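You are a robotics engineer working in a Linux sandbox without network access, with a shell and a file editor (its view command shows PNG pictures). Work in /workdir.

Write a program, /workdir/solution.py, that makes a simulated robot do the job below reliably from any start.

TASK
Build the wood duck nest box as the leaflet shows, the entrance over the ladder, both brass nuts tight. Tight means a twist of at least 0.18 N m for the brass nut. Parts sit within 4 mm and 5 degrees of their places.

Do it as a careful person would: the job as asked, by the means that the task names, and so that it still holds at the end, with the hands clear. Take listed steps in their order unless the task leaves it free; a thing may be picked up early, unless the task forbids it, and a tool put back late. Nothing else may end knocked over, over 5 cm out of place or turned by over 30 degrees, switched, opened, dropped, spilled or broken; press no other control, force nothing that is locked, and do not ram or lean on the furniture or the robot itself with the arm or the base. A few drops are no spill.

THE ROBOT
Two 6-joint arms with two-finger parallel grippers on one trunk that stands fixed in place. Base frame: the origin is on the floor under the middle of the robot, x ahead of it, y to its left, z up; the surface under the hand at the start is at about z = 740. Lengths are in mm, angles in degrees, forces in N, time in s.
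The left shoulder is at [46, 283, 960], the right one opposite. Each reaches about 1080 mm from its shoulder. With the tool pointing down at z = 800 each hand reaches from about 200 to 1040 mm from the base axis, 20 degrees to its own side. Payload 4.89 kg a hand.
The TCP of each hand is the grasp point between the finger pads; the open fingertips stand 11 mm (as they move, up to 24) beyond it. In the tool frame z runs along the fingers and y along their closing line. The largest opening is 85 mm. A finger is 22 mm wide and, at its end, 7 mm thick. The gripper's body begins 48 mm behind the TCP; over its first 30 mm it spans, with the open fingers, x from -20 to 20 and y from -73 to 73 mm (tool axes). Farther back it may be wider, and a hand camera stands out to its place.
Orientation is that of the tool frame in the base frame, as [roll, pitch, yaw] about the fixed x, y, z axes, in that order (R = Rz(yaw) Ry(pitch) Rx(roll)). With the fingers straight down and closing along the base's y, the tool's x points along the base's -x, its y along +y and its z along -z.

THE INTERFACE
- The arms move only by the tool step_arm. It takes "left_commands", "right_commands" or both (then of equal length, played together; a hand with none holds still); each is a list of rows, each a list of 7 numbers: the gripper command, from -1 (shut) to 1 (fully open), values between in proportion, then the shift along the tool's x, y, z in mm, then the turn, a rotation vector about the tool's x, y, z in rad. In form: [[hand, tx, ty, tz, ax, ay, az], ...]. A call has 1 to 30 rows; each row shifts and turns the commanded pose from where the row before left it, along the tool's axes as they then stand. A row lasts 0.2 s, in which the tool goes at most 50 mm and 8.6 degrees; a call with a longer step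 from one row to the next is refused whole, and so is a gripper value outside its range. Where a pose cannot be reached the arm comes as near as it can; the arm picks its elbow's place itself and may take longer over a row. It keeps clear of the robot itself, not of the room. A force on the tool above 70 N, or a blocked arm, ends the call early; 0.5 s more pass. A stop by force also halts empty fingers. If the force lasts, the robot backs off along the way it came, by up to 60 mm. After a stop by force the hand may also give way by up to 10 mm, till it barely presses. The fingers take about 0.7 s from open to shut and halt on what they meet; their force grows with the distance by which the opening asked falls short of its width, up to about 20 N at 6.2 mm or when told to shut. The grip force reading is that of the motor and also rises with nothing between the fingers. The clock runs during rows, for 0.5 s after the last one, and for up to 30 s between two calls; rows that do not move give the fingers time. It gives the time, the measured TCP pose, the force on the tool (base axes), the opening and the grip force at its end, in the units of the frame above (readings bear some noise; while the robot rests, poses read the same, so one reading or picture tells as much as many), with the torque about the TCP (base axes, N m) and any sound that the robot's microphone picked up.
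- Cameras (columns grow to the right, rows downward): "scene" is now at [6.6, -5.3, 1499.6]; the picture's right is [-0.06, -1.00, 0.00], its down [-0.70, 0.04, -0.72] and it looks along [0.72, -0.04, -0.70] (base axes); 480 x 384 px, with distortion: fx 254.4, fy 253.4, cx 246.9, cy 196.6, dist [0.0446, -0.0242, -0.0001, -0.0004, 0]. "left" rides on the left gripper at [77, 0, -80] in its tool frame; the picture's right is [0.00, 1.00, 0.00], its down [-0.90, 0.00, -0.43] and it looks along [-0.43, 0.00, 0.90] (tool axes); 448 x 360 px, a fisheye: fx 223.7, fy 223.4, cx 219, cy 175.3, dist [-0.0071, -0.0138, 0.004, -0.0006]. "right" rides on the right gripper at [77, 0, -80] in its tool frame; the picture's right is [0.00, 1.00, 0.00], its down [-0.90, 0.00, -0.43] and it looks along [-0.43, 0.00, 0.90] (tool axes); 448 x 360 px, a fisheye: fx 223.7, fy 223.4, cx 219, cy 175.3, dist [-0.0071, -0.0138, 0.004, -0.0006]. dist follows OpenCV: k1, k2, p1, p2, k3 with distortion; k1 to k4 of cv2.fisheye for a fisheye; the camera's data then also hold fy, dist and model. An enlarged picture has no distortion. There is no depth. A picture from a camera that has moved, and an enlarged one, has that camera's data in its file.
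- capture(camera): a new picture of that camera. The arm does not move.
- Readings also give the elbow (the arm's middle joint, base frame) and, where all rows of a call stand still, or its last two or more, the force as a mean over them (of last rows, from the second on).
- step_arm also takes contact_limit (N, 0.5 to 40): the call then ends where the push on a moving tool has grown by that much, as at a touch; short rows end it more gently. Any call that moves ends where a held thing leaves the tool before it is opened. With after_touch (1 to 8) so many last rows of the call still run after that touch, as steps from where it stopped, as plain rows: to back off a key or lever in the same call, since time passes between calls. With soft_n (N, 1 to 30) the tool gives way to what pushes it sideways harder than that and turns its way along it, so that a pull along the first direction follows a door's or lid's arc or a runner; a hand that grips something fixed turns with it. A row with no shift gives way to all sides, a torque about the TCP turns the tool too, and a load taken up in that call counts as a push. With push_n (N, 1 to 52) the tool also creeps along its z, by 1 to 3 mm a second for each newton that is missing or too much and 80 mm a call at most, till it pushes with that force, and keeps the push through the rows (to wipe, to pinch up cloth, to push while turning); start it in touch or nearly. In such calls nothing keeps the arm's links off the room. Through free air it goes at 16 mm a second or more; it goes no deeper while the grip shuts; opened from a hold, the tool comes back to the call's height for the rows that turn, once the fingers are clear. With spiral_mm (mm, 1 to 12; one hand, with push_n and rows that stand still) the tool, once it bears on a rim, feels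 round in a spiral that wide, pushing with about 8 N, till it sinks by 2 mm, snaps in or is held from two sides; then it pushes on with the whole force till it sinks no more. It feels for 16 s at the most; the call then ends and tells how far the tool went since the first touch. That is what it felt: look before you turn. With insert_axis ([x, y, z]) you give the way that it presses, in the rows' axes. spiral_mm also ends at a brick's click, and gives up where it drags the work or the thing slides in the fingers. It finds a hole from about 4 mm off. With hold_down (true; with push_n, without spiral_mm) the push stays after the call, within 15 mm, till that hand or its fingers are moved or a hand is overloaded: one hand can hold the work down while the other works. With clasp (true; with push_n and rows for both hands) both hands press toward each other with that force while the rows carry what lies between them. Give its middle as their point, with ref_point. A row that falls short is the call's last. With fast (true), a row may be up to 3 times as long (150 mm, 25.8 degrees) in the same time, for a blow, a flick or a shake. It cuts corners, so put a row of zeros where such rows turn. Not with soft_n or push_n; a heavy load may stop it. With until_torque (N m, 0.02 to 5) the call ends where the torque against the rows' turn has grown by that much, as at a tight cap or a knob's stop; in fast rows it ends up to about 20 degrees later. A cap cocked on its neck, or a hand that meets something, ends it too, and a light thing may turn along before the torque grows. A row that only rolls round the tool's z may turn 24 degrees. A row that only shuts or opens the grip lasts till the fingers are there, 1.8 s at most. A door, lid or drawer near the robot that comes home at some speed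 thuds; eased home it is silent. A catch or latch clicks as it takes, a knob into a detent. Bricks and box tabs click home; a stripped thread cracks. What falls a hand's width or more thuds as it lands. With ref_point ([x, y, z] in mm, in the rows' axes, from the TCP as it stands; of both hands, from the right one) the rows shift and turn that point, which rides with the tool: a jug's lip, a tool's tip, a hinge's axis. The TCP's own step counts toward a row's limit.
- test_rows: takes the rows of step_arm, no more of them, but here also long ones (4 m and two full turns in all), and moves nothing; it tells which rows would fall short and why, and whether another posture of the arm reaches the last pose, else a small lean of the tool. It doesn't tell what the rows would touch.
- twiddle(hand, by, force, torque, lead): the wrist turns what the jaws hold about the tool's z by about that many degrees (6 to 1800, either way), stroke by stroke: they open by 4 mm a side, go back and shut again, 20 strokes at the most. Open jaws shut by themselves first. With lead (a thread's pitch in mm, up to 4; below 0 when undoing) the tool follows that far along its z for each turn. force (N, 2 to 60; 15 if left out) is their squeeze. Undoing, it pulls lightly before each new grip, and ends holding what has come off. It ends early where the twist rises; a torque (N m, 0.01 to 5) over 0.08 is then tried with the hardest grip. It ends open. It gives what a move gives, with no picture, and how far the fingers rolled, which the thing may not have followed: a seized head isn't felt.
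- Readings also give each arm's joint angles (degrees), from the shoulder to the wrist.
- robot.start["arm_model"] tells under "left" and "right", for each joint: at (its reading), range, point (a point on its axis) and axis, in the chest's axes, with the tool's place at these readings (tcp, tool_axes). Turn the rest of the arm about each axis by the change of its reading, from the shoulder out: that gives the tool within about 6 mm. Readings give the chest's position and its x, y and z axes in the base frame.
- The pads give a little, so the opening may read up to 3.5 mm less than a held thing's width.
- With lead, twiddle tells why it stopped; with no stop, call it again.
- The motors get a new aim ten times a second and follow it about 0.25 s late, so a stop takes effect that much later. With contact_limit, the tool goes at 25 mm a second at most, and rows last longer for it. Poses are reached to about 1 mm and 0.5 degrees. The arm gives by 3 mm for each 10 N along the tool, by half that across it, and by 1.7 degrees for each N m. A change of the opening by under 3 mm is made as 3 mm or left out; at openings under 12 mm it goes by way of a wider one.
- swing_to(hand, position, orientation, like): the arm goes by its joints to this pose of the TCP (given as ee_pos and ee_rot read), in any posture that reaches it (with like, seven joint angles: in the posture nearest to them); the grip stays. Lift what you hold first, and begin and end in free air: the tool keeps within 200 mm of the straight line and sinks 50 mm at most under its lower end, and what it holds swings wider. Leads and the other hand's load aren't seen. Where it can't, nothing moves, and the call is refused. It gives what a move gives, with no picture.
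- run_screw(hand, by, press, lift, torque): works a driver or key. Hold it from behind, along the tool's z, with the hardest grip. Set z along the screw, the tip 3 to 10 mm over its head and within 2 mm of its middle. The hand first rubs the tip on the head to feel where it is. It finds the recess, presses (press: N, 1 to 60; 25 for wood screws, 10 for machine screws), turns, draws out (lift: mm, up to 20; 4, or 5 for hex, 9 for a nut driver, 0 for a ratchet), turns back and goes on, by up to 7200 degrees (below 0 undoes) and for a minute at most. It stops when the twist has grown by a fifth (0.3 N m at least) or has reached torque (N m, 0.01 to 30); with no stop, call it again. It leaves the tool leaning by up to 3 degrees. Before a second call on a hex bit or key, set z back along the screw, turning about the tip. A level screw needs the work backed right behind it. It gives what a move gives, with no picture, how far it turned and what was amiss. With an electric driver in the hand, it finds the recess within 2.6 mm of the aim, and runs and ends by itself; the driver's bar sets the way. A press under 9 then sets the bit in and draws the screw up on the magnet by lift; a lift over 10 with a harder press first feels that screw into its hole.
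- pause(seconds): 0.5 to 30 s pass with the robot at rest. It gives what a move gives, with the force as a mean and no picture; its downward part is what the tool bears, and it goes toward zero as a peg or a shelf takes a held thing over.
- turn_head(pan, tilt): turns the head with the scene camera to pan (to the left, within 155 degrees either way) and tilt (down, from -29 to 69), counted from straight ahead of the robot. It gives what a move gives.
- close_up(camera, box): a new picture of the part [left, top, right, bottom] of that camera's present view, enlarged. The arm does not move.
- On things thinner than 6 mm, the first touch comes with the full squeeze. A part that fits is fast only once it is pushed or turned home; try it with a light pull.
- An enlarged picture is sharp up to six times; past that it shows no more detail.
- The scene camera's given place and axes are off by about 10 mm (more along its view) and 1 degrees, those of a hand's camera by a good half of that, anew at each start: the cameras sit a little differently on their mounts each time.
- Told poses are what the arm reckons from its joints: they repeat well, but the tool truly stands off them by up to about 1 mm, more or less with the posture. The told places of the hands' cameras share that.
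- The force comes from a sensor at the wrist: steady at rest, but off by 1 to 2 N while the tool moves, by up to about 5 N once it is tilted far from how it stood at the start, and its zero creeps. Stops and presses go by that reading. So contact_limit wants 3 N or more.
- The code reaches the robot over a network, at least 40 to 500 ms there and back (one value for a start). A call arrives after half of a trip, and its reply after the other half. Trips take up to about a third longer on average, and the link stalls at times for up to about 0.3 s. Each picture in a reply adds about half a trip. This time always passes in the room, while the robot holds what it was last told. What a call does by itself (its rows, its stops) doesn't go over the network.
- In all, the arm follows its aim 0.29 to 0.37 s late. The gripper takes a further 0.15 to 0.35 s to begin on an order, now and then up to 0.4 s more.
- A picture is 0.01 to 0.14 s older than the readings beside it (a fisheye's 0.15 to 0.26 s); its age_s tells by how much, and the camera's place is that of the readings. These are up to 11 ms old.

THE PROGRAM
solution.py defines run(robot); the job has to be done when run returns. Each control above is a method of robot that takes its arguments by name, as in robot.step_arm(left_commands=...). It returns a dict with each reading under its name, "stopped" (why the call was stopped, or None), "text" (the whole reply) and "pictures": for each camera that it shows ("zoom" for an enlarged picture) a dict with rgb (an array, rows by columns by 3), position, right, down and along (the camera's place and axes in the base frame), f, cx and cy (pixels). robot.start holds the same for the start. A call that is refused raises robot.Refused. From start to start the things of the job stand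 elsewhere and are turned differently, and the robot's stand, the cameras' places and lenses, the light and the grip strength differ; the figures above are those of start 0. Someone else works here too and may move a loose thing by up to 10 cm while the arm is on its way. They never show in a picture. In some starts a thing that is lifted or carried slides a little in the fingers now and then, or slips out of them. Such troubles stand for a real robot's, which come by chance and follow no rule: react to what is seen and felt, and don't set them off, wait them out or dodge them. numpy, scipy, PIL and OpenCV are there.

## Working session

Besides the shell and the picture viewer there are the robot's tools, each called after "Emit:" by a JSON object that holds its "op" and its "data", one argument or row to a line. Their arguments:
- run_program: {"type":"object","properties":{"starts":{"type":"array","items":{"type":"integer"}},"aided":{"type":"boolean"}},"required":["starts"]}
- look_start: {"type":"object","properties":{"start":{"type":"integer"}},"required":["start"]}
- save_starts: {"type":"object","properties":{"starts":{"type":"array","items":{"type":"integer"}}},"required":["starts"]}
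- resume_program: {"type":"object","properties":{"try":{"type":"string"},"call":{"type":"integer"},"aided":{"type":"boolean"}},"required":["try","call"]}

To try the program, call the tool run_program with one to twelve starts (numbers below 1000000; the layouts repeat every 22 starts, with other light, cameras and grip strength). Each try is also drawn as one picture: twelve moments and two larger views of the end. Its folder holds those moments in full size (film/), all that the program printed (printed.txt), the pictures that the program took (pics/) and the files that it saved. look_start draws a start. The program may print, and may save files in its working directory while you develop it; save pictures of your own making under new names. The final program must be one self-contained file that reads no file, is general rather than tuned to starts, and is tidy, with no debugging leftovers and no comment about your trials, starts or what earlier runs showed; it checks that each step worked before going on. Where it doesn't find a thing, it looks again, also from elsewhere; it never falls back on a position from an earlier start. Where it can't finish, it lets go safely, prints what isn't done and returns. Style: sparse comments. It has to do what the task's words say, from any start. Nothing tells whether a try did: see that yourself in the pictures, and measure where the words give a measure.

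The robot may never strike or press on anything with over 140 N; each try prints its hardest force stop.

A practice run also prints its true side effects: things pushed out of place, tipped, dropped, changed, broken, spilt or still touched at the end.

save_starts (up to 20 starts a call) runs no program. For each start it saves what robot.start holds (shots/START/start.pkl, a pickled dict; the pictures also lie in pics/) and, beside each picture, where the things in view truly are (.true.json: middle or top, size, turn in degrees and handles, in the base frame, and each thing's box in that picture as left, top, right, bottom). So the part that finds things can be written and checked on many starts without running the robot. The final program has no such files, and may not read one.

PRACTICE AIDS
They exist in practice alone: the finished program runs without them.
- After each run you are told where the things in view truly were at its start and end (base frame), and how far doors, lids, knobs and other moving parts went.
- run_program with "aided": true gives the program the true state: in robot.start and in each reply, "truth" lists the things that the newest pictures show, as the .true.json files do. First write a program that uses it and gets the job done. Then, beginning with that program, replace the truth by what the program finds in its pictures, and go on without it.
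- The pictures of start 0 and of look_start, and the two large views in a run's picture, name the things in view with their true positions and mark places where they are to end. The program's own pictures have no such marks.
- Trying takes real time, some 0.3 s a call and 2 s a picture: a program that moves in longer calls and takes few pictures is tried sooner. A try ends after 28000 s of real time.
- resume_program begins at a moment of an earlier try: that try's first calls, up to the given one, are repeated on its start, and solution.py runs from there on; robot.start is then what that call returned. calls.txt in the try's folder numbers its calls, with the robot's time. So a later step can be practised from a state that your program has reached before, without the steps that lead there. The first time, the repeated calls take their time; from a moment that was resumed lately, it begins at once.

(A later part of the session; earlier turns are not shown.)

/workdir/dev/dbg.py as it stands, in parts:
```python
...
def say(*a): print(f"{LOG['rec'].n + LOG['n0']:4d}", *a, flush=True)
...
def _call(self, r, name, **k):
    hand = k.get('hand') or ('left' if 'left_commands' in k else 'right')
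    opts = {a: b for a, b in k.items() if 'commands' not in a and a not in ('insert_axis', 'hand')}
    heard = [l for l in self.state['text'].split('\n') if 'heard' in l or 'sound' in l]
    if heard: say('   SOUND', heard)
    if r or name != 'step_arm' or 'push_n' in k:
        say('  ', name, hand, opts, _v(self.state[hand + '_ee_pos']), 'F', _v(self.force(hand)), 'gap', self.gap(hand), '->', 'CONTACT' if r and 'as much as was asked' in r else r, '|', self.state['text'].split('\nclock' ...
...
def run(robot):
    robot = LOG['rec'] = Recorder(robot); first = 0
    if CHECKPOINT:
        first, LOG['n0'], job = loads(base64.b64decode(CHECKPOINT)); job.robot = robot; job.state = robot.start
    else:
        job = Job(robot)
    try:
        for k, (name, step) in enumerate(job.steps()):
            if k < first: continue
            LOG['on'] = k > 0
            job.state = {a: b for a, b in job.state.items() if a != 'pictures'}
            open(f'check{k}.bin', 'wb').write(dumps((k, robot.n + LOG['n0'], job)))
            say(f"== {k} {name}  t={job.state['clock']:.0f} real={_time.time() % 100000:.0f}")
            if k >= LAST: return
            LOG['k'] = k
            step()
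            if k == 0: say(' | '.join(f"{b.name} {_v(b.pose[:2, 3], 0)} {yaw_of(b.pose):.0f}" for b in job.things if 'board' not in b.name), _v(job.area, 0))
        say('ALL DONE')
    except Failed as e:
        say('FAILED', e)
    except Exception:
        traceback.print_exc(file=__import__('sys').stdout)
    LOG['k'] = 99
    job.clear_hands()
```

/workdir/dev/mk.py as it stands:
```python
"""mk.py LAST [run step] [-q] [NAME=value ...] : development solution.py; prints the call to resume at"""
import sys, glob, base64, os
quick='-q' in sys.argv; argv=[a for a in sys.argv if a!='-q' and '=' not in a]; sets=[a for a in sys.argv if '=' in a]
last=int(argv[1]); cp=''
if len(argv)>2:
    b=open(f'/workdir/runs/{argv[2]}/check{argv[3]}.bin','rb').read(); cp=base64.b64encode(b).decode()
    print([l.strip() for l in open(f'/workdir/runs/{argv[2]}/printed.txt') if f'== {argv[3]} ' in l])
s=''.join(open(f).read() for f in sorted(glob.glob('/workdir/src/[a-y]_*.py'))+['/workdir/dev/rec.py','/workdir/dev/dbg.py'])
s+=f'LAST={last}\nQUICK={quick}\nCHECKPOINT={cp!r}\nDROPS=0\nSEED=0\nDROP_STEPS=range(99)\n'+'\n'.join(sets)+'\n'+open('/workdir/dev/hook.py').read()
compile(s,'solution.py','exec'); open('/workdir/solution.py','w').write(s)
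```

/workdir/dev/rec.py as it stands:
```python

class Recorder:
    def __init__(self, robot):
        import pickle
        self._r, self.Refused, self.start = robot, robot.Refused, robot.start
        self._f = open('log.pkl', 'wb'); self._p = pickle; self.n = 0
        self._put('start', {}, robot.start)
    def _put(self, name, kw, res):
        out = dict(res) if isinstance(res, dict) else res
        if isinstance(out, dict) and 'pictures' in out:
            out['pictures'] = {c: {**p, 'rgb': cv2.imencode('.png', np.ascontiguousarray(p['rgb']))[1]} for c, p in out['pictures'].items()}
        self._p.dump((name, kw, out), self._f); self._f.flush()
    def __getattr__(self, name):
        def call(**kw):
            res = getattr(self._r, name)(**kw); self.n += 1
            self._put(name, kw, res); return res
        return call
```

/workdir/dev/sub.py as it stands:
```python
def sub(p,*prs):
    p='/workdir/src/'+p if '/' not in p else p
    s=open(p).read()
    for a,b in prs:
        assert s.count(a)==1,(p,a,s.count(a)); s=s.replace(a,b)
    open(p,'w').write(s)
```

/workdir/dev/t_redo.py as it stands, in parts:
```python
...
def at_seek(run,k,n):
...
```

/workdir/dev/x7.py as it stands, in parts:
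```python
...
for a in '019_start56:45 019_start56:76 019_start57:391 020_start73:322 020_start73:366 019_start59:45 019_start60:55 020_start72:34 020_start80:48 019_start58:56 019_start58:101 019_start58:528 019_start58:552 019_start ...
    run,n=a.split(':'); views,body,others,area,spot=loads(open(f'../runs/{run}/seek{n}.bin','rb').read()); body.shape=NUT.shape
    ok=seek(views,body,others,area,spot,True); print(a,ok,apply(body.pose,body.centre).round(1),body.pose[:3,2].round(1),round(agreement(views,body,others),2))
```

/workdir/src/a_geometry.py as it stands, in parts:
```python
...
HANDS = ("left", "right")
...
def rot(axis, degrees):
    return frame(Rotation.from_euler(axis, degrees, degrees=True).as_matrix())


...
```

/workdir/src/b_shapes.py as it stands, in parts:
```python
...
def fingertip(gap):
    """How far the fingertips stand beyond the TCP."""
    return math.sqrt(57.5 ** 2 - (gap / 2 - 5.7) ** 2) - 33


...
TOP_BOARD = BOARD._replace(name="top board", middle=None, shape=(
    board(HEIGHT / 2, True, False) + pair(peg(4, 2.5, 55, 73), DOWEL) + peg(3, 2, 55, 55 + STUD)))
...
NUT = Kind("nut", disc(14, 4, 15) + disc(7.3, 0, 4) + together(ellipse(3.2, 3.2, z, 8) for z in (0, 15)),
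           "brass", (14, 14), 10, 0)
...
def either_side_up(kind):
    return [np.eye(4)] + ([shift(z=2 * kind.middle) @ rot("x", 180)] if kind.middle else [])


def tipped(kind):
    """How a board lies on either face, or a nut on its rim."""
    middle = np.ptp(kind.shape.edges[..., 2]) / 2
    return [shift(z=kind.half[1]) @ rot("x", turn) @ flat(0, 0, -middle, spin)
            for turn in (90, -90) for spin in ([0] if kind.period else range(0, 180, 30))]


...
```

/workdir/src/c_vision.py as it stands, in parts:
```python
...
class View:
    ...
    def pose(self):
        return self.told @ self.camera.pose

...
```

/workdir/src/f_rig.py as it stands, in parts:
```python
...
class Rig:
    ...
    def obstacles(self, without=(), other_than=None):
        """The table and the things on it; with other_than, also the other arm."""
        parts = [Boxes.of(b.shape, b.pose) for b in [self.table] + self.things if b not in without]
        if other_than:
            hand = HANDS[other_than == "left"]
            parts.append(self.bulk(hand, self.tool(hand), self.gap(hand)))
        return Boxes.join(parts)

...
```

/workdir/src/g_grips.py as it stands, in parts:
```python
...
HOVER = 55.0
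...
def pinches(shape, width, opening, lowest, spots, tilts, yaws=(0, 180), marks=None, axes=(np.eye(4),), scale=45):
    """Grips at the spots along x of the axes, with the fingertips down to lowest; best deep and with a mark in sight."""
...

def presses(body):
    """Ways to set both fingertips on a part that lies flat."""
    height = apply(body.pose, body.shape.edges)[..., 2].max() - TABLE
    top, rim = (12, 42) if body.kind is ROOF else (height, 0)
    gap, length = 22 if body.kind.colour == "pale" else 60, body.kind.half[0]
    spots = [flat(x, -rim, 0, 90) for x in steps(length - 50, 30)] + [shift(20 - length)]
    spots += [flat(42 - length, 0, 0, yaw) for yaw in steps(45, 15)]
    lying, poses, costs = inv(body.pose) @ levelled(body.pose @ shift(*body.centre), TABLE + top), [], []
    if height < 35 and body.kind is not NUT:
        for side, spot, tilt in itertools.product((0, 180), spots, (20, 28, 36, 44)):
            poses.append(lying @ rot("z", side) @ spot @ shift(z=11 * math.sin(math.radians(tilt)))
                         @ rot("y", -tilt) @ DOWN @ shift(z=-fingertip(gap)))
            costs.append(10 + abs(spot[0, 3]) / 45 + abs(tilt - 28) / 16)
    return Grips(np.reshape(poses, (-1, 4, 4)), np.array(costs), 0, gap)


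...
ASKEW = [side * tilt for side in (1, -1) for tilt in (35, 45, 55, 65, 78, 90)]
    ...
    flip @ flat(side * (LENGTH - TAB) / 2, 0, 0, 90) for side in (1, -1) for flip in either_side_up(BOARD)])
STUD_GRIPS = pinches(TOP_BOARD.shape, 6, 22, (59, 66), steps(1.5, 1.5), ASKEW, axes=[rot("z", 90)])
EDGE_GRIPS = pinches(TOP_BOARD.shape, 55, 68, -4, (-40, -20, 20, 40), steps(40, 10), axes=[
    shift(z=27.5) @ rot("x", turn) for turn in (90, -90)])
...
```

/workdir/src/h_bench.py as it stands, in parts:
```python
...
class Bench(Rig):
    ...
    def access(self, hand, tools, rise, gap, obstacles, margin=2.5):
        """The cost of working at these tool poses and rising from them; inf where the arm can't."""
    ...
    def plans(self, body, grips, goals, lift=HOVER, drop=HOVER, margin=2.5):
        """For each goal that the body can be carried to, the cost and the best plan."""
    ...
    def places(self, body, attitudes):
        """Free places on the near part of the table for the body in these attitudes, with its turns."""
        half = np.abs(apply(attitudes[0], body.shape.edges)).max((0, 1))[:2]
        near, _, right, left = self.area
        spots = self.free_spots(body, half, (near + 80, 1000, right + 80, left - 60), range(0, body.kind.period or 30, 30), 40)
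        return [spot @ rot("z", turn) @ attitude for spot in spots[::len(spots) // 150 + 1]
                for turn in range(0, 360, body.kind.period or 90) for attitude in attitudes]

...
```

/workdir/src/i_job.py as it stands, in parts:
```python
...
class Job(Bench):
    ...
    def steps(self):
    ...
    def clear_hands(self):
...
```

```bash
cd /workdir/dev; cat > x8.py <<'E'
from t_redo import *
job,b,views=at_seek('020_start76',18,252)
print(b.pose.round(2))
obs=job.obstacles([b,job.table])
for n in ('STUD_GRIPS','EDGE_GRIPS'):
    g=globals()[n]; print(n,len(g.poses))
    for h in HANDS:
        c=job.access(h,b.pose@g.poses,HOVER,g.opening,obs,1); print(' ',h,np.isfinite(c).sum(),c.min())
    for att in (either_side_up(b.kind),tipped(b.kind)):
        goals=job.places(b,att); print('  goals',len(goals),'plans',len(job.plans(b,g,goals,margin=1)))
E
python x8.py
```

```text
[[  -1.      0.01   -0.03  778.95]
 [  -0.03   -0.03    1.   -336.6 ]
 [   0.01    1.      0.03  775.75]
 [   0.      0.      0.      1.  ]]
STUD_GRIPS 132
  left 0 inf
  right 8 3.4134311831565984
  goals 216 plans 0
  goals 120 plans 10
EDGE_GRIPS 144
  left 0 inf
  right 31 0.6427357808282923
  goals 216 plans 0
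  goals 120 plans 20
```

```bash
cd /workdir/dev; python - <<'E'
from sub import sub
sub('g_grips.py',("""STUD_GRIPS = pinches(TOP_BOARD.shape, 6, 22, (59, 66), steps(1.5, 1.5), ASKEW, axes=[rot("z", 90)])
""","""STUD_GRIPS = biting(pinches(TOP_BOARD.shape, 6, 22, 60, steps(7.5, 1.5), ASKEW, scale=7, axes=[rot("z", 90)]), 4.4)
"""),("""def presses(body):
""","""def biting(grips, depth):
    \"\"\"Those grips on a board whose pads reach that far beyond its middle plane.\"\"\"
    y = grips.poses[:, 1]
    keep = (y[:, 3] + fingertip(grips.width) * y[:, 2]) * np.sign(y[:, 2]) + 11 * np.abs(y[:, 0]) > depth
    return grips._replace(poses=grips.poses[keep], costs=grips.costs[keep])


def presses(body):
"""))
E
python x8.py; python t_redo.py 020_start76:18:252 020_start76:18:278 | cut -c1-400; cd ..; python dev/mk.py 19 020_start74 18
```

```text
[[  -1.      0.01   -0.03  778.95]
 [  -0.03   -0.03    1.   -336.6 ]
 [   0.01    1.      0.03  775.75]
 [   0.      0.      0.      1.  ]]
STUD_GRIPS 224
  left 0 inf
  right 8 3.577831003763791
  goals 216 plans 0
  goals 120 plans 10
EDGE_GRIPS 144
  left 0 inf
  right 31 0.6427357808282923
  goals 216 plans 0
  goals 120 plans 20
020_start76:18:252 OK 3 s top:r x20 t2 r68/40 c15/30->931,-209,-90 | top:r x0 t35 r59/18 c13/40->885,-249,120 | top:r x-8 t7 r45/47 c40/36
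020_start76:18:278 OK 3 s top:r x20 t0 r70/40 c16/30->931,-209,-90 | top:r x0 t35 r59/18 c13/40->885,-249,120 | top:r x-8 t7 r45/47 c40/36
['291 == 18 the right top board  t=618 real=55382']
```

Emit:
{"op": "resume_program", "data": {
  "try": "020_start74",
  "call": 291
}}

```text
start 74: the program ran to its end; ended at 696 s after 42 calls; force stops 0; side effects: none; picture: runs/021_start74/film.png
truly, at the start (base frame, mm): nest box floor middle [821.0, 60.0, 777.0], turned -91.0 degrees; wall board middle [740.0, 297.0, 804.0], turned 0.0 degrees; wall board middle [740.0, -197.0, 804.0], turned 0.0 degrees; wall board middle [740.0, 341.0, 804.0], turned 0.0 degrees; wall board middle [740.0, -241.0, 804.0], turned 0.0 degrees; wall board middle [740.0, 385.0, 804.0], turned 0.0 degrees; wall board middle [740.0, -285.0, 804.0], turned 0.0 degrees; wall board middle [740.0, 429.0, 804.0], turned 0.0 degrees; wall board middle [740.0, -329.0, 804.0], turned 0.0 degrees; entrance board middle [740.0, 253.0, 804.0], turned 0.0 degrees; wall board middle [740.0, -153.0, 804.0], turned 0.0 degrees; wall board middle [740.0, 473.0, 804.0], turned 0.0 degrees; wall board middle [740.0, -373.0, 804.0], turned 0.0 degrees; top board middle [740.0, 517.0, 795.0], turned 0.0 degrees; top board middle [740.0, -417.0, 795.0], turned 0.0 degrees; duckling ladder middle [630.0, 34.0, 749.0], turned 2.0 degrees
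truly, at the end (base frame, mm): nest box floor middle [680.0, 31.0, 777.0], turned -180.0 degrees; wall board middle [678.0, 129.0, 814.0], turned 0.0 degrees; wall board middle [581.0, 31.0, 869.0], turned -90.0 degrees; wall board middle [776.0, 32.0, 869.0], turned 90.0 degrees; wall board middle [679.0, -66.0, 924.0], turned 0.0 degrees; wall board middle [679.0, 129.0, 924.0], turned 0.0 degrees; wall board middle [581.0, 31.0, 979.0], turned 90.0 degrees; wall board middle [776.0, 31.0, 979.0], turned -90.0 degrees; wall board middle [678.0, -66.0, 1034.0], turned 0.0 degrees; entrance board middle [678.0, 129.0, 1034.0], turned 0.0 degrees; wall board middle [680.0, -66.0, 814.0], turned 1.0 degrees; wall board middle [776.0, 31.0, 1089.0], turned -90.0 degrees; wall board middle [581.0, 32.0, 1089.0], turned 90.0 degrees; top board middle [678.0, 129.0, 1135.0], turned 0.0 degrees; top board middle [679.0, -65.0, 1135.0], turned 180.0 degrees; duckling ladder middle [680.0, 107.0, 859.0], turned 0.0 degrees
 291 == 18 the right top board  t=618 real=59013
 294    fit top board [0.1 -0.7 0.0 0.0 0.0 -0.0] 0.94/164
 297   took top board TOP_GRIPS right at [738.9 -418.9 749.0] -0 [0.00 -0.00 1.00] grip [-8.3 0.0 60.6] [0.12 0.00 -0.99] off [0.2 0.0 0.8 0.0 -0.0 0.3] gap 15.0
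 298    step_arm right {} [730.5 -418.3 876.2] F [0.2 -0.3 -0.3] gap 5.6 -> stopped in row 4 (right hand): the held thing left the tool; the commanded pose is now the measured one | 
the top board slid down in the right hand: trying again
 301    fit top board [-0.0 -0.8 2.5 0.4 -1.5 -0.0] 0.91/133
 303    fit top board [0.1 0.5 1.0 -0.2 0.0 0.1] 0.84/141
 305    step_arm right {'contact_limit': 4} [844.3 -331.0 840.2] F [0.0 -0.4 1.0] gap 5.6 -> CONTACT | 
 308    fit top board [-1.5 0.3 -0.0 -0.0 -0.0 -0.0] 0.97/175
 308   set down at [844.6 -322.4 740.0] 90 [0.00 0.00 1.00]
 310    fit top board [-0.6 0.1 0.0 0.0 0.0 -0.0] 0.98/163
 313   took top board TOP_GRIPS right at [844.2 -324.4 740.0] 90 [0.00 -0.00 1.00] grip [-8.3 0.0 60.6] [0.12 0.00 -0.99] off [-0.1 -0.0 -0.2 -0.4 -0.1 0.2] gap 15.0
 314    step_arm right {} [843.6 -328.0 880.0] F [0.6 -0.2 -0.1] gap 0.0 -> stopped in row 5 (right hand): the held thing left the tool; the commanded pose is now the measured one | 
the top board slipped out of the right hand: trying again
 321   SEEK top board True spot [844 -324 760] middle [838.0 -318.7 778.2] 86 x [0.07 1.00 -0.00] z [-0.00 0.00 1.00]
 323    fit top board [0.1 0.5 0.0 -0.0 -0.0 0.1] 0.97/162
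 326   took top board TOP_GRIPS right at [837.6 -318.6 740.0] 86 [-0.00 -0.00 1.00] grip [8.3 -0.0 60.6] [-0.12 0.00 -0.99] off [-0.3 0.0 0.3 -0.0 -0.0 -0.1] gap 14.7
 328    fit top board [1.3 -1.2 -0.4 0.1 -0.1 -0.1] 0.95/146
 328    fit floor [-1.6 -1.6 -0.0 -0.0 -0.0 -1.1] 0.73/792
 330    step_arm right {'contact_limit': 6} [671.5 -65.7 1149.3] F [-0.2 0.1 1.3] gap 14.7 -> CONTACT | 
 330   seat True [-0.1 0.4 -0.0 0.1 0.1 -0.1] box [679.3 31.7 740.0] 0.4
 333    fit top board [-0.3 -0.3 0.2 0.0 -0.0 -0.1] 0.94/159
 333   installed top board [-0.2 -0.8 0.0 0.0 0.0 -0.7]
 333 == 19 a roof half  t=696 real=59133
```

```bash
cd /workdir; python dev/mk.py 19 020_start76 18
```

```text
['239 == 18 the right top board  t=555 real=55262']
```

Emit:
{"op": "resume_program", "data": {
  "try": "020_start76",
  "call": 239
}}

```text
start 76: the program ran to its end; ended at 680 s after 53 calls; force stops 0; side effects: none; picture: runs/022_start76/film.png
truly, at the start (base frame, mm): nest box floor middle [801.0, -33.0, 777.0], turned -90.0 degrees; wall board middle [740.0, 247.0, 804.0], turned 0.0 degrees; wall board middle [740.0, -247.0, 804.0], turned 0.0 degrees; wall board middle [740.0, 291.0, 804.0], turned 0.0 degrees; wall board middle [740.0, -291.0, 804.0], turned 0.0 degrees; wall board middle [740.0, 335.0, 804.0], turned 0.0 degrees; wall board middle [740.0, -335.0, 804.0], turned 0.0 degrees; wall board middle [740.0, 379.0, 804.0], turned 0.0 degrees; wall board middle [740.0, -379.0, 804.0], turned 0.0 degrees; entrance board middle [740.0, 203.0, 804.0], turned 0.0 degrees; wall board middle [740.0, -203.0, 804.0], turned 0.0 degrees; wall board middle [740.0, 423.0, 804.0], turned 0.0 degrees; wall board middle [740.0, -423.0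, 804.0], turned 0.0 degrees; top board middle [740.0, 467.0, 795.0], turned 0.0 degrees; top board middle [740.0, -467.0, 795.0], turned 0.0 degrees; duckling ladder middle [623.0, -10.0, 749.0], turned 5.0 degrees
truly, at the end (base frame, mm): nest box floor middle [683.0, 2.0, 777.0], turned -179.0 degrees; wall board middle [681.0, 100.0, 814.0], turned 1.0 degrees; wall board middle [586.0, -1.0, 869.0], turned 92.0 degrees; wall board middle [781.0, 4.0, 869.0], turned 91.0 degrees; wall board middle [686.0, -96.0, 924.0], turned 1.0 degrees; wall board middle [680.0, 99.0, 924.0], turned 1.0 degrees; wall board middle [586.0, -1.0, 979.0], turned 91.0 degrees; wall board middle [780.0, 4.0, 979.0], turned -89.0 degrees; wall board middle [685.0, -96.0, 1034.0], turned 1.0 degrees; entrance board middle [681.0, 99.0, 1034.0], turned 1.0 degrees; wall board middle [686.0, -95.0, 814.0], turned 2.0 degrees; wall board middle [781.0, 4.0, 1089.0], turned -89.0 degrees; wall board middle [586.0, -1.0, 1089.0], turned 91.0 degrees; top board middle [681.0, 98.0, 1135.0], turned 1.0 degrees; top board middle [686.0, -96.0, 1135.0], turned 2.0 degrees; duckling ladder middle [681.0, 78.0, 859.0], turned 1.0 degrees
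 239 == 18 the right top board  t=555 real=61170
 242    fit top board [1.0 -0.1 0.0 -0.0 0.0 0.0] 0.89/161
 245   took top board TOP_GRIPS right at [741.2 -467.5 749.0] -0 [-0.00 -0.00 1.00] grip [-8.3 0.0 60.6] [0.12 0.00 -0.99] off [-0.5 0.0 -0.3 -0.0 0.0 -0.4] gap 14.7
 246    SOUND ['heard: thud']
 246    step_arm right {} [765.5 -300.0 1110.7] F [0.0 0.0 0.3] gap 0.0 -> stopped in row 12 (right hand): the held thing left the tool; the commanded pose is now the measured one | 
the top board slipped out of the right hand: trying again
 253   SEEK top board True spot [774 -407 768] middle [780.5 -382.9 776.4] -7 x [0.99 -0.11 -0.01] z [-0.11 -0.99 -0.00]
 255    fit top board [0.6 -0.0 0.6 0.2 0.2 0.1] 0.86/229
 258   took top board STUD_GRIPS right at [785.3 -345.5 776.5] -6 [-0.11 -0.99 -0.01] grip [0.0 20.5 85.1] [-0.00 -0.71 -0.71] off [-0.1 0.0 -0.3 0.2 0.1 -0.1] gap 5.5
 260    fit top board [-1.8 0.3 2.1 0.2 1.2 -0.6] 0.84/262
 262    fit top board [0.5 -0.1 0.6 0.2 -1.5 0.1] 0.82/265
 267    fit top board [-0.0 2.2 -0.0 -0.0 -0.0 -0.2] 0.64/244
 267   set down at [845.2 -208.7 740.0] 90 [0.00 0.00 1.00]
 269    fit top board [-0.0 -0.0 0.0 -0.0 0.0 0.0] 0.90/184
 272   took top board TOP_GRIPS right at [843.0 -208.8 740.0] 90 [-0.00 0.00 1.00] grip [-8.3 0.0 60.6] [0.12 0.00 -0.99] off [-0.4 -0.0 0.1 0.5 0.1 0.3] gap 14.7
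 273    SOUND ['heard: thud']
 273    step_arm right {} [717.4 -203.0 1220.4] F [0.3 -0.1 0.4] gap 0.0 -> stopped in row 18 (right hand): the held thing left the tool; the commanded pose is now the measured one | 
the top board slipped out of the right hand: trying again
 280   SEEK top board True spot [773 -216 768] middle [738.7 -224.7 807.1] -177 x [-1.00 -0.06 0.01] z [0.01 -0.01 1.00]
 282    fit top board [-0.2 0.3 -0.2 -0.1 0.0 -0.1] 0.96/159
 285   took top board TOP_GRIPS right at [738.6 -224.6 768.6] -177 [0.01 -0.01 1.00] grip [8.3 -0.0 60.6] [-0.12 0.00 -0.99] off [-0.8 0.0 0.4 0.0 0.1 -0.4] gap 15.2
 287    fit top board [0.6 0.2 -0.5 -0.0 -0.2 -0.1] 0.91/145
 287    fit floor [0.1 -1.0 0.0 0.0 0.0 0.3] 0.70/743
 289    step_arm right {'contact_limit': 6} [680.2 -97.2 1148.7] F [0.1 0.3 1.2] gap 14.7 -> CONTACT | 
 289   seat True [0.2 0.4 0.0 0.1 -0.2 0.0] box [684.5 1.4 740.0] 1.3
 292    fit top board [-1.0 0.1 0.2 0.0 -0.0 -0.0] 0.88/178
 292   installed top board [1.0 -0.9 0.0 0.0 0.0 0.2]
 292 == 19 a roof half  t=679 real=61363
```

```bash
cd /workdir; python - <<'E'
s=open('dev/dbg.py').read()
if 'NUT.shape' not in s:
    s=s.replace("job.robot = robot; job.state = robot.start\n","job.robot = robot; job.state = robot.start\n        for b in job.nuts.values(): b.shape = NUT.shape\n")
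    s=s.replace("""self.state['text'].split('\\nclock')[0][:260].replace('\\n', ' ') if name != 'step_arm' or 'spiral_mm' in k else '')""","""self.state.get('fingers rolled', ''))""")
    open('dev/dbg.py','w').write(s)
E
grep -n 'fingers rolled' dev/dbg.py | cut -c1-80; python dev/mk.py 99 020_start73 23
```

```text
39:        say('  ', name, hand, opts, _v(self.state[hand + '_ee_pos']), 'F', _v
['303 == 23 the left nut  t=798 real=55797']
```

Emit:
{"op": "resume_program", "data": {
  "try": "020_start73",
  "call": 303
}}

```text
start 73: the program ran to its end; ended at 1042 s after 37 calls; force stops 0; side effects: none; picture: runs/023_start73/film.png
truly, at the start (base frame, mm): nest box floor middle [884.0, -12.0, 777.0], turned 77.0 degrees; wall board middle [740.0, 247.0, 804.0], turned 0.0 degrees; wall board middle [740.0, -247.0, 804.0], turned 0.0 degrees; wall board middle [740.0, 291.0, 804.0], turned 0.0 degrees; wall board middle [740.0, -291.0, 804.0], turned 0.0 degrees; wall board middle [740.0, 335.0, 804.0], turned 0.0 degrees; wall board middle [740.0, -335.0, 804.0], turned 0.0 degrees; wall board middle [740.0, 379.0, 804.0], turned 0.0 degrees; wall board middle [740.0, -379.0, 804.0], turned 0.0 degrees; entrance board middle [740.0, 203.0, 804.0], turned 0.0 degrees; wall board middle [740.0, -203.0, 804.0], turned 0.0 degrees; wall board middle [740.0, 423.0, 804.0], turned 0.0 degrees; wall board middle [740.0, -423.0, 804.0], turned 0.0 degrees; top board middle [740.0, 467.0, 795.0], turned 0.0 degrees; top board middle [740.0, -467.0, 795.0], turned 0.0 degrees; duckling ladder middle [646.0, -15.0, 749.0], turned 13.0 degrees
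truly, at the end (base frame, mm): nest box floor middle [682.0, -3.0, 777.0], turned 179.0 degrees; wall board middle [684.0, 94.0, 814.0], turned -1.0 degrees; wall board middle [779.0, -5.0, 869.0], turned 89.0 degrees; wall board middle [584.0, -1.0, 869.0], turned 89.0 degrees; wall board middle [680.0, -101.0, 924.0], turned -1.0 degrees; wall board middle [683.0, 94.0, 924.0], turned -1.0 degrees; wall board middle [778.0, -5.0, 979.0], turned 89.0 degrees; wall board middle [583.0, -1.0, 979.0], turned -91.0 degrees; wall board middle [680.0, -101.0, 1034.0], turned -1.0 degrees; entrance board middle [682.0, 94.0, 1034.0], turned -1.0 degrees; wall board middle [680.0, -101.0, 814.0], turned -1.0 degrees; wall board middle [583.0, -2.0, 1089.0], turned -90.0 degrees; wall board middle [778.0, -5.0, 1089.0], turned 90.0 degrees; top board middle [682.0, 94.0, 1135.0], turned -1.0 degrees; top board middle [680.0, -100.0, 1135.0], turned -1.0 degrees; duckling ladder middle [683.0, 72.0, 859.0], turned 179.0 degrees
 303 == 23 the left nut  t=798 real=62796
 306    fit nut [-1.9 -1.2 0.0 0.0 -0.0 0.0] 0.99/140
 309   took nut UPRIGHT_GRIPS left at [878.1 544.1 740.0] -90 [-0.00 0.00 1.00] grip [0.0 0.0 25.9] [0.00 0.00 -1.00] off [0.1 0.0 0.2 -0.0 0.2 0.1] gap 26.8
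 310    SOUND ['heard: thud']
 310    step_arm left {} [870.8 412.2 955.9] F [-0.9 0.4 0.4] gap 0.0 -> stopped in row 10 (left hand): the held thing left the tool; the commanded pose is now the measured one | 
the nut slipped out of the left hand: trying again
 317   SEEK nut True spot [881 491 760] middle [904.9 375.9 746.1] 152 x [-0.88 0.48 -0.00] z [-0.00 0.00 1.00]
 323   SEEK nut True spot [905 376 748] middle [904.4 376.3 746.1] 0 x [1.00 0.00 -0.00] z [0.00 0.00 1.00]
 325    fit nut [0.4 0.6 0.0 0.0 -0.0 0.0] 0.97/141
 328   took nut UPRIGHT_GRIPS left at [904.7 376.9 740.0] 0 [-0.00 0.00 1.00] grip [0.0 0.0 25.9] [0.00 0.00 -1.00] off [-0.4 -0.0 -0.3 0.0 -0.1 0.1] gap 26.8
 330    fit nut [-0.2 -0.0 0.7 0.0 0.2 -0.0] 0.86/56
 330    fit floor [-1.0 -0.3 0.0 0.0 -0.0 0.7] 0.76/439
 332    step_arm left {'contact_limit': 6} [680.5 94.3 1199.7] F [-0.4 0.2 0.5] gap 26.8 -> CONTACT | 
 332   seat True [-0.1 0.2 0.0 0.0 0.1 0.3] box [680.2 -3.7 740.0] -0.3
 335    twiddle left {'by': 1800, 'lead': 1, 'torque': 0.3} [680.5 93.5 1196.0] F [-0.7 0.6 -0.3] gap 40.8 -> None | 1140.0
 336    twiddle left {'by': 1800, 'lead': 1, 'torque': 0.3} [680.5 93.5 1194.3] F [-0.9 0.1 -0.8] gap 40.8 -> None | 900.0
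 337    twiddle left {'by': 1800, 'lead': 1, 'torque': 0.3} [681.3 93.7 1192.5] F [-0.9 0.4 -0.1] gap 40.8 -> the twist at the wrist rose to the torque asked for | 142.0
 339 ALL DONE
```

```bash
cd /workdir; python - <<'E'
s=open('dev/dbg.py').read()
if 'PADDING' not in s:
    s=s.replace("        say('ALL DONE')\n","        end = 'ALL DONE'\n").replace("        say('FAILED', e)\n","        end = f'FAILED {e}'\n").replace("        traceback.print_exc(file=__import__('sys').stdout)\n","        end = traceback.format_exc()\n")
    s=s.replace("    job.clear_hands()\n","    job.clear_hands()\n    print('PADDING' + '-' * 2500); say(end)\n")
    open('dev/dbg.py','w').write(s)
E
tail -14 dev/dbg.py; python dev/mk.py 99 -q DROPS=0.12; cp -r src src_bak_0900
```

```text
            open(f'check{k}.bin', 'wb').write(dumps((k, robot.n + LOG['n0'], job)))
            say(f"== {k} {name}  t={job.state['clock']:.0f} real={_time.time() % 100000:.0f}")
            if k >= LAST: return
            LOG['k'] = k
            step()
            if k == 0: say(' | '.join(f"{b.name} {_v(b.pose[:2, 3], 0)} {yaw_of(b.pose):.0f}" for b in job.things if 'board' not in b.name), _v(job.area, 0))
        end = 'ALL DONE'
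    except Failed as e:
        end = f'FAILED {e}'
    except Exception:
        end = traceback.format_exc()
    LOG['k'] = 99
    job.clear_hands()
    print('PADDING' + '-' * 2500); say(end)
```

Emit:
{"op": "run_program", "data": {
  "starts": [82,83,84,85,88,89,90,91,92,93,94,95],
  "aided": true
}}

```text
start 82: the program ran to its end; ended at 452 s after 169 calls; force stops 0; side effects: none; picture: runs/024_start82/film.png
truly, at the start (base frame, mm): nest box floor middle [982.0, 118.0, 777.0], turned -85.0 degrees; wall board middle [740.0, 397.0, 804.0], turned 0.0 degrees; wall board middle [740.0, -97.0, 804.0], turned 0.0 degrees; wall board middle [740.0, 441.0, 804.0], turned 0.0 degrees; wall board middle [740.0, -141.0, 804.0], turned 0.0 degrees; wall board middle [740.0, 485.0, 804.0], turned 0.0 degrees; wall board middle [740.0, -185.0, 804.0], turned 0.0 degrees; wall board middle [740.0, 529.0, 804.0], turned 0.0 degrees; wall board middle [740.0, -229.0, 804.0], turned 0.0 degrees; entrance board middle [740.0, 353.0, 804.0], turned 0.0 degrees; wall board middle [740.0, -53.0, 804.0], turned 0.0 degrees; wall board middle [740.0, 573.0, 804.0], turned 0.0 degrees; wall board middle [740.0, -273.0, 804.0], turned 0.0 degrees; top board middle [740.0, 617.0, 795.0], turned 0.0 degrees; top board middle [740.0, -317.0, 795.0], turned 0.0 degrees; duckling ladder middle [685.0, 222.0, 749.0], turned -5.0 degrees
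truly, at the end (base frame, mm): nest box floor middle [680.0, 113.0, 777.0], turned 180.0 degrees; wall board middle [740.0, 397.0, 804.0], turned 0.0 degrees; wall board middle [740.0, -97.0, 804.0], turned 0.0 degrees; wall board middle [740.0, 441.0, 804.0], turned 0.0 degrees; wall board middle [740.0, -141.0, 804.0], turned 0.0 degrees; wall board middle [740.0, 485.0, 804.0], turned 0.0 degrees; wall board middle [740.0, -185.0, 804.0], turned 0.0 degrees; wall board middle [740.0, 529.0, 804.0], turned 0.0 degrees; wall board middle [740.0, -229.0, 804.0], turned 0.0 degrees; entrance board middle [740.0, 353.0, 804.0], turned 0.0 degrees; wall board middle [740.0, -53.0, 804.0], turned 0.0 degrees; wall board middle [740.0, 573.0, 804.0], turned 0.0 degrees; wall board middle [740.0, -273.0, 804.0], turned 0.0 degrees; top board middle [740.0, 617.0, 795.0], turned 0.0 degrees; top board middle [740.0, -317.0, 795.0], turned 0.0 degrees; duckling ladder middle [681.0, 188.0, 859.0], turned 0.0 degrees
---------------------------------------------------------------------------------------------------------------------------------------------------------------------------------------------------------------------------------------------------------------------------------------------------------------------------------------------------------------------------------------------------------------------------------------------------------------------------------------------------------------------------------------------------------------------------------------------------------------------------------------------------------------------------------------------------------------------------------------------------------------------------------------------------------------------------------------------------------------------------------------------------------------------------------------------------------------------------------------------------------------------------------------------------------------------------------------------------------------------------------------------------------------------------------------------------------------------------------------------------------------------------------------------------------------------------------------------------------------------------------------------------------------------------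--------------------------------------------------------------------------------------------------------------------------------------------------------------------------------------------------------------------------------------------------------------------------------------------------------------------------------------------------------------------------------------------------------------------------------------------------------------------------------------------------------------------------------------------------------------------------------------------------------------------------------------------------------------------------------------------------------------------------------------------------------------------------------------------------------------------------------------------------------------------------------------------------------------------------------------------------------------------------------------------------------------------------------------------------------------------------------------------------------------------------
 169 FAILED the ladder does not stand upright

start 83: the program ran to its end; ended at 1234 s after 497 calls; force stops 0; side effects: none; picture: runs/024_start83/film.png
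truly, at the start (base frame, mm): nest box floor middle [861.0, 89.0, 777.0], turned -178.0 degrees; wall board middle [740.0, 297.0, 804.0], turned 0.0 degrees; wall board middle [740.0, -197.0, 804.0], turned 0.0 degrees; wall board middle [740.0, 341.0, 804.0], turned 0.0 degrees; wall board middle [740.0, -241.0, 804.0], turned 0.0 degrees; wall board middle [740.0, 385.0, 804.0], turned 0.0 degrees; wall board middle [740.0, -285.0, 804.0], turned 0.0 degrees; wall board middle [740.0, 429.0, 804.0], turned 0.0 degrees; wall board middle [740.0, -329.0, 804.0], turned 0.0 degrees; entrance board middle [740.0, 253.0, 804.0], turned 0.0 degrees; wall board middle [740.0, -153.0, 804.0], turned 0.0 degrees; wall board middle [740.0, 473.0, 804.0], turned 0.0 degrees; wall board middle [740.0, -373.0, 804.0], turned 0.0 degrees; top board middle [740.0, 517.0, 795.0], turned 0.0 degrees; top board middle [740.0, -417.0, 795.0], turned 0.0 degrees; duckling ladder middle [662.0, 16.0, 749.0], turned -1.0 degrees
truly, at the end (base frame, mm): nest box floor middle [682.0, 32.0, 777.0], turned -179.0 degrees; wall board middle [679.0, 129.0, 814.0], turned 1.0 degrees; wall board middle [583.0, 30.0, 869.0], turned 91.0 degrees; wall board middle [778.0, 33.0, 869.0], turned 91.0 degrees; wall board middle [682.0, -66.0, 924.0], turned 1.0 degrees; wall board middle [678.0, 129.0, 924.0], turned 1.0 degrees; wall board middle [582.0, 30.0, 979.0], turned 91.0 degrees; wall board middle [777.0, 34.0, 979.0], turned -89.0 degrees; wall board middle [681.0, -65.0, 1034.0], turned 1.0 degrees; entrance board middle [678.0, 130.0, 1034.0], turned 1.0 degrees; wall board middle [683.0, -66.0, 814.0], turned 1.0 degrees; wall board middle [777.0, 34.0, 1089.0], turned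 -89.0 degrees; wall board middle [582.0, 31.0, 1089.0], turned 91.0 degrees; top board middle [677.0, 130.0, 1135.0], turned 1.0 degrees; top board middle [682.0, -65.0, 1135.0], turned 1.0 degrees; duckling ladder middle [680.0, 107.0, 859.0], turned -179.0 degrees
--------------------------------------------------------------------------------------------------------------------------------------------------------------------------------------------------------------------------------------------------------------------------------------------------------------------------------------------------------------------------------------------------------------------------------------------------------------------------------------------------------------------------------------------------------------------------------------------------------------------------------------------------------------------------------------------------------------------------------------------------------------------------------------------------------------------------------------------------------------------------------------------------------------------------------------------------------------------------------------------------------------------------------------------------------------------------------------------------------------------------------------------------------------------------------------------------------------------------------------------------------------------------------------------------------------------------------------------------------------------------------------------------------------------------------------------------------------------------------------------------------------------------------------------------------------------------------------------------------------------------------------------------------------------------------------------------------------------------------------------------------------------------------------------------------------------------------------------------------------------------------------------------------------------------------------------------------------------------------------------------------------------------------------------------------------------------------------------------------------------------------------------------------------------------------------------------------------------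-----------------------------------------------------------------------------------------------------------------------------------------------------------------------------------------------------------------------------------------------------------------------------------------------------------------------------------------------------------------
 497 ALL DONE

start 84: the program ran to its end; ended at 630 s after 261 calls; force stops 0; side effects: none; picture: runs/024_start84/film.png
truly, at the start (base frame, mm): nest box floor middle [859.0, -59.0, 777.0], turned 9.0 degrees; wall board middle [740.0, 197.0, 804.0], turned 0.0 degrees; wall board middle [740.0, -297.0, 804.0], turned 0.0 degrees; wall board middle [740.0, 241.0, 804.0], turned 0.0 degrees; wall board middle [740.0, -341.0, 804.0], turned 0.0 degrees; wall board middle [740.0, 285.0, 804.0], turned 0.0 degrees; wall board middle [740.0, -385.0, 804.0], turned 0.0 degrees; wall board middle [740.0, 329.0, 804.0], turned 0.0 degrees; wall board middle [740.0, -429.0, 804.0], turned 0.0 degrees; entrance board middle [740.0, 153.0, 804.0], turned 0.0 degrees; wall board middle [740.0, -253.0, 804.0], turned 0.0 degrees; wall board middle [740.0, 373.0, 804.0], turned 0.0 degrees; wall board middle [740.0, -473.0, 804.0], turned 0.0 degrees; top board middle [740.0, 417.0, 795.0], turned 0.0 degrees; top board middle [740.0, -517.0, 795.0], turned 0.0 degrees; duckling ladder middle [636.0, -41.0, 749.0], turned 0.0 degrees
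truly, at the end (base frame, mm): nest box floor middle [680.0, -50.0, 777.0], turned 179.0 degrees; wall board middle [681.0, 47.0, 814.0], turned -1.0 degrees; wall board middle [778.0, -50.0, 869.0], turned 89.0 degrees; wall board middle [583.0, -49.0, 869.0], turned 90.0 degrees; wall board middle [733.0, -335.0, 799.0], turned 0.0 degrees; wall board middle [681.0, 48.0, 924.0], turned 0.0 degrees; wall board middle [739.0, -390.0, 804.0], turned 0.0 degrees; wall board middle [740.0, 329.0, 804.0], turned 0.0 degrees; wall board middle [740.0, -429.0, 804.0], turned 0.0 degrees; entrance board middle [740.0, 153.0, 804.0], turned 0.0 degrees; wall board middle [679.0, -148.0, 814.0], turned -1.0 degrees; wall board middle [740.0, 373.0, 804.0], turned 0.0 degrees; wall board middle [740.0, -473.0, 804.0], turned 0.0 degrees; top board middle [740.0, 417.0, 795.0], turned 0.0 degrees; top board middle [740.0, -517.0, 795.0], turned 0.0 degrees; duckling ladder middle [681.0, 26.0, 859.0], turned -1.0 degrees
------------------------------------------------------------------------------------------------------------------------------------------------------------------------------------------------------------------------------------------------------------------------------------------------------------------------------------------------------------------------------------------------------------------------------------------------------------------------------------------------------------------------------------------------------------------------------------------------------------------------------------------------------------------------------------------------------------------------------------------------------------------------------------------------------------------------------------------------------------------------------------------------------------------------------------------------------------------------------------------------------------------------------------------------------------------------------------------------------------------------------------------------------------------------------------------------------------------------------------------------------------------------------------------------------------------------------------------------------------------------------------------------------------------------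---------------------------------------------------------------------------------------------------------------------------------------------------------------------------------------------------------------------------------------------------------------------------------------------------------------------------------------------------------------------------------------------------------------------------------------------------------------------------------------------------------------------------------------------------------------------------------------------------------------------------------------------------------------------------------------------------------------------------------------------------------------------------------------------------------------------------------------------------------------------------------------------------------------------------------------------------------------------------------------------------------------------------------------------------------------------------------------------------------------------------
 261 FAILED the wall board could not be handled

start 85: the program ran to its end; ended at 1441 s after 519 calls; force stops 0; side effects: none; picture: runs/024_start85/film.png
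truly, at the start (base frame, mm): nest box floor middle [856.0, 10.0, 777.0], turned -95.0 degrees; wall board middle [740.0, 247.0, 804.0], turned 0.0 degrees; wall board middle [740.0, -247.0, 804.0], turned 0.0 degrees; wall board middle [740.0, 291.0, 804.0], turned 0.0 degrees; wall board middle [740.0, -291.0, 804.0], turned 0.0 degrees; wall board middle [740.0, 335.0, 804.0], turned 0.0 degrees; wall board middle [740.0, -335.0, 804.0], turned 0.0 degrees; wall board middle [740.0, 379.0, 804.0], turned 0.0 degrees; wall board middle [740.0, -379.0, 804.0], turned 0.0 degrees; entrance board middle [740.0, 203.0, 804.0], turned 0.0 degrees; wall board middle [740.0, -203.0, 804.0], turned 0.0 degrees; wall board middle [740.0, 423.0, 804.0], turned 0.0 degrees; wall board middle [740.0, -423.0, 804.0], turned 0.0 degrees; top board middle [740.0, 467.0, 795.0], turned 0.0 degrees; top board middle [740.0, -467.0, 795.0], turned 0.0 degrees; duckling ladder middle [665.0, 16.0, 749.0], turned -9.0 degrees
truly, at the end (base frame, mm): nest box floor middle [686.0, 5.0, 777.0], turned -179.0 degrees; wall board middle [683.0, 103.0, 814.0], turned 1.0 degrees; wall board middle [782.0, 6.0, 869.0], turned 91.0 degrees; wall board middle [587.0, 3.0, 869.0], turned 91.0 degrees; wall board middle [685.0, -93.0, 924.0], turned 1.0 degrees; wall board middle [682.0, 102.0, 924.0], turned 1.0 degrees; wall board middle [781.0, 5.0, 979.0], turned 91.0 degrees; wall board middle [586.0, 3.0, 979.0], turned -89.0 degrees; wall board middle [685.0, -93.0, 1034.0], turned 1.0 degrees; entrance board middle [682.0, 102.0, 1034.0], turned 1.0 degrees; wall board middle [687.0, -92.0, 814.0], turned 1.0 degrees; wall board middle [586.0, 3.0, 1089.0], turned -89.0 degrees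; wall board middle [781.0, 5.0, 1089.0], turned 91.0 degrees; top board middle [682.0, 102.0, 1135.0], turned 1.0 degrees; top board middle [685.0, -93.0, 1135.0], turned 1.0 degrees; duckling ladder middle [685.0, 81.0, 859.0], turned 1.0 degrees
---------------------------------------------------------------------------------------------------------------------------------------------------------------------------------------------------------------------------------------------------------------------------------------------------------------------------------------------------------------------------------------------------------------------------------------------------------------------------------------------------------------------------------------------------------------------------------------------------------------------------------------------------------------------------------------------------------------------------------------------------------------------------------------------------------------------------------------------------------------------------------------------------------------------------------------------------------------------------------------------------------------------------------------------------------------------------------------------------------------------------------------------------------------------------------------------------------------------------------------------------------------------------------------------------------------------------------------------------------------------------------------------------------------------------------------------------------------------------------------------------------------------------------------------------------------------------------------------------------------------------------------------------------------------------------------------------------------------------------------------------------------------------------------------------------------------------------------------------------------------------------------------------------------------------------------------------------------------------------------------------------------------------------------------------------------------------------------------------------------------------------------------------------------------------------------------------------------------------------------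----------------------------------------------------------------------------------------------------------------------------------------------------------------------------------------------------------------------------------------------------------------------------------------------------------------------------------------------
 519 ALL DONE

start 88: the program ran to its end; ended at 839 s after 384 calls; force stops 0; side effects: none; picture: runs/024_start88/film.png
truly, at the start (base frame, mm): nest box floor middle [805.0, -7.0, 777.0], turned -90.0 degrees; wall board middle [740.0, 247.0, 804.0], turned 0.0 degrees; wall board middle [740.0, -247.0, 804.0], turned 0.0 degrees; wall board middle [740.0, 291.0, 804.0], turned 0.0 degrees; wall board middle [740.0, -291.0, 804.0], turned 0.0 degrees; wall board middle [740.0, 335.0, 804.0], turned 0.0 degrees; wall board middle [740.0, -335.0, 804.0], turned 0.0 degrees; wall board middle [740.0, 379.0, 804.0], turned 0.0 degrees; wall board middle [740.0, -379.0, 804.0], turned 0.0 degrees; entrance board middle [740.0, 203.0, 804.0], turned 0.0 degrees; wall board middle [740.0, -203.0, 804.0], turned 0.0 degrees; wall board middle [740.0, 423.0, 804.0], turned 0.0 degrees; wall board middle [740.0, -423.0, 804.0], turned 0.0 degrees; top board middle [740.0, 467.0, 795.0], turned 0.0 degrees; top board middle [740.0, -467.0, 795.0], turned 0.0 degrees; duckling ladder middle [619.0, 17.0, 749.0], turned -5.0 degrees
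truly, at the end (base frame, mm): nest box floor middle [684.0, 0.0, 777.0], turned -179.0 degrees; wall board middle [682.0, 97.0, 814.0], turned 1.0 degrees; wall board middle [781.0, 2.0, 869.0], turned 91.0 degrees; wall board middle [586.0, -1.0, 869.0], turned 91.0 degrees; wall board middle [685.0, -97.0, 924.0], turned 1.0 degrees; wall board middle [681.0, 98.0, 924.0], turned 1.0 degrees; wall board middle [781.0, 2.0, 979.0], turned 91.0 degrees; wall board middle [586.0, -1.0, 979.0], turned -89.0 degrees; wall board middle [685.0, -97.0, 1034.0], turned 1.0 degrees; entrance board middle [681.0, 98.0, 1034.0], turned 1.0 degrees; wall board middle [686.0, -97.0, 814.0], turned 1.0 degrees; wall board middle [586.0, -2.0, 1089.0], turned -89.0 degrees; wall board middle [781.0, 2.0, 1089.0], turned 91.0 degrees; top board middle [682.0, 97.0, 1135.0], turned 1.0 degrees; top board middle [686.0, -97.0, 1135.0], turned 1.0 degrees; duckling ladder middle [682.0, 75.0, 859.0], turned 1.0 degrees
---------------------------------------------------------------------------------------------------------------------------------------------------------------------------------------------------------------------------------------------------------------------------------------------------------------------------------------------------------------------------------------------------------------------------------------------------------------------------------------------------------------------------------------------------------------------------------------------------------------------------------------------------------------------------------------------------------------------------------------------------------------------------------------------------------------------------------------------------------------------------------------------------------------------------------------------------------------------------------------------------------------------------------------------------------------------------------------------------------------------------------------------------------------------------------------------------------------------------------------------------------------------------------------------------------------------------------------------------------------------------------------------------------------------------------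----------------------------------------------------------------------------------------------------------------------------------------------------------------------------------------------------------------------------------------------------------------------------------------------------------------------------------------------------------------------------------------------------------------------------------------------------------------------------------------------------------------------------------------------------------------------------------------------------------------------------------------------------------------------------------------------------------------------------------------------------------------------------------------------------------------------------------------------------------------------------------------------------------------------------------------------------------------------------------------------------------------------------------------------------------------------------------------------------------------------------------------------------
 384 ALL DONE

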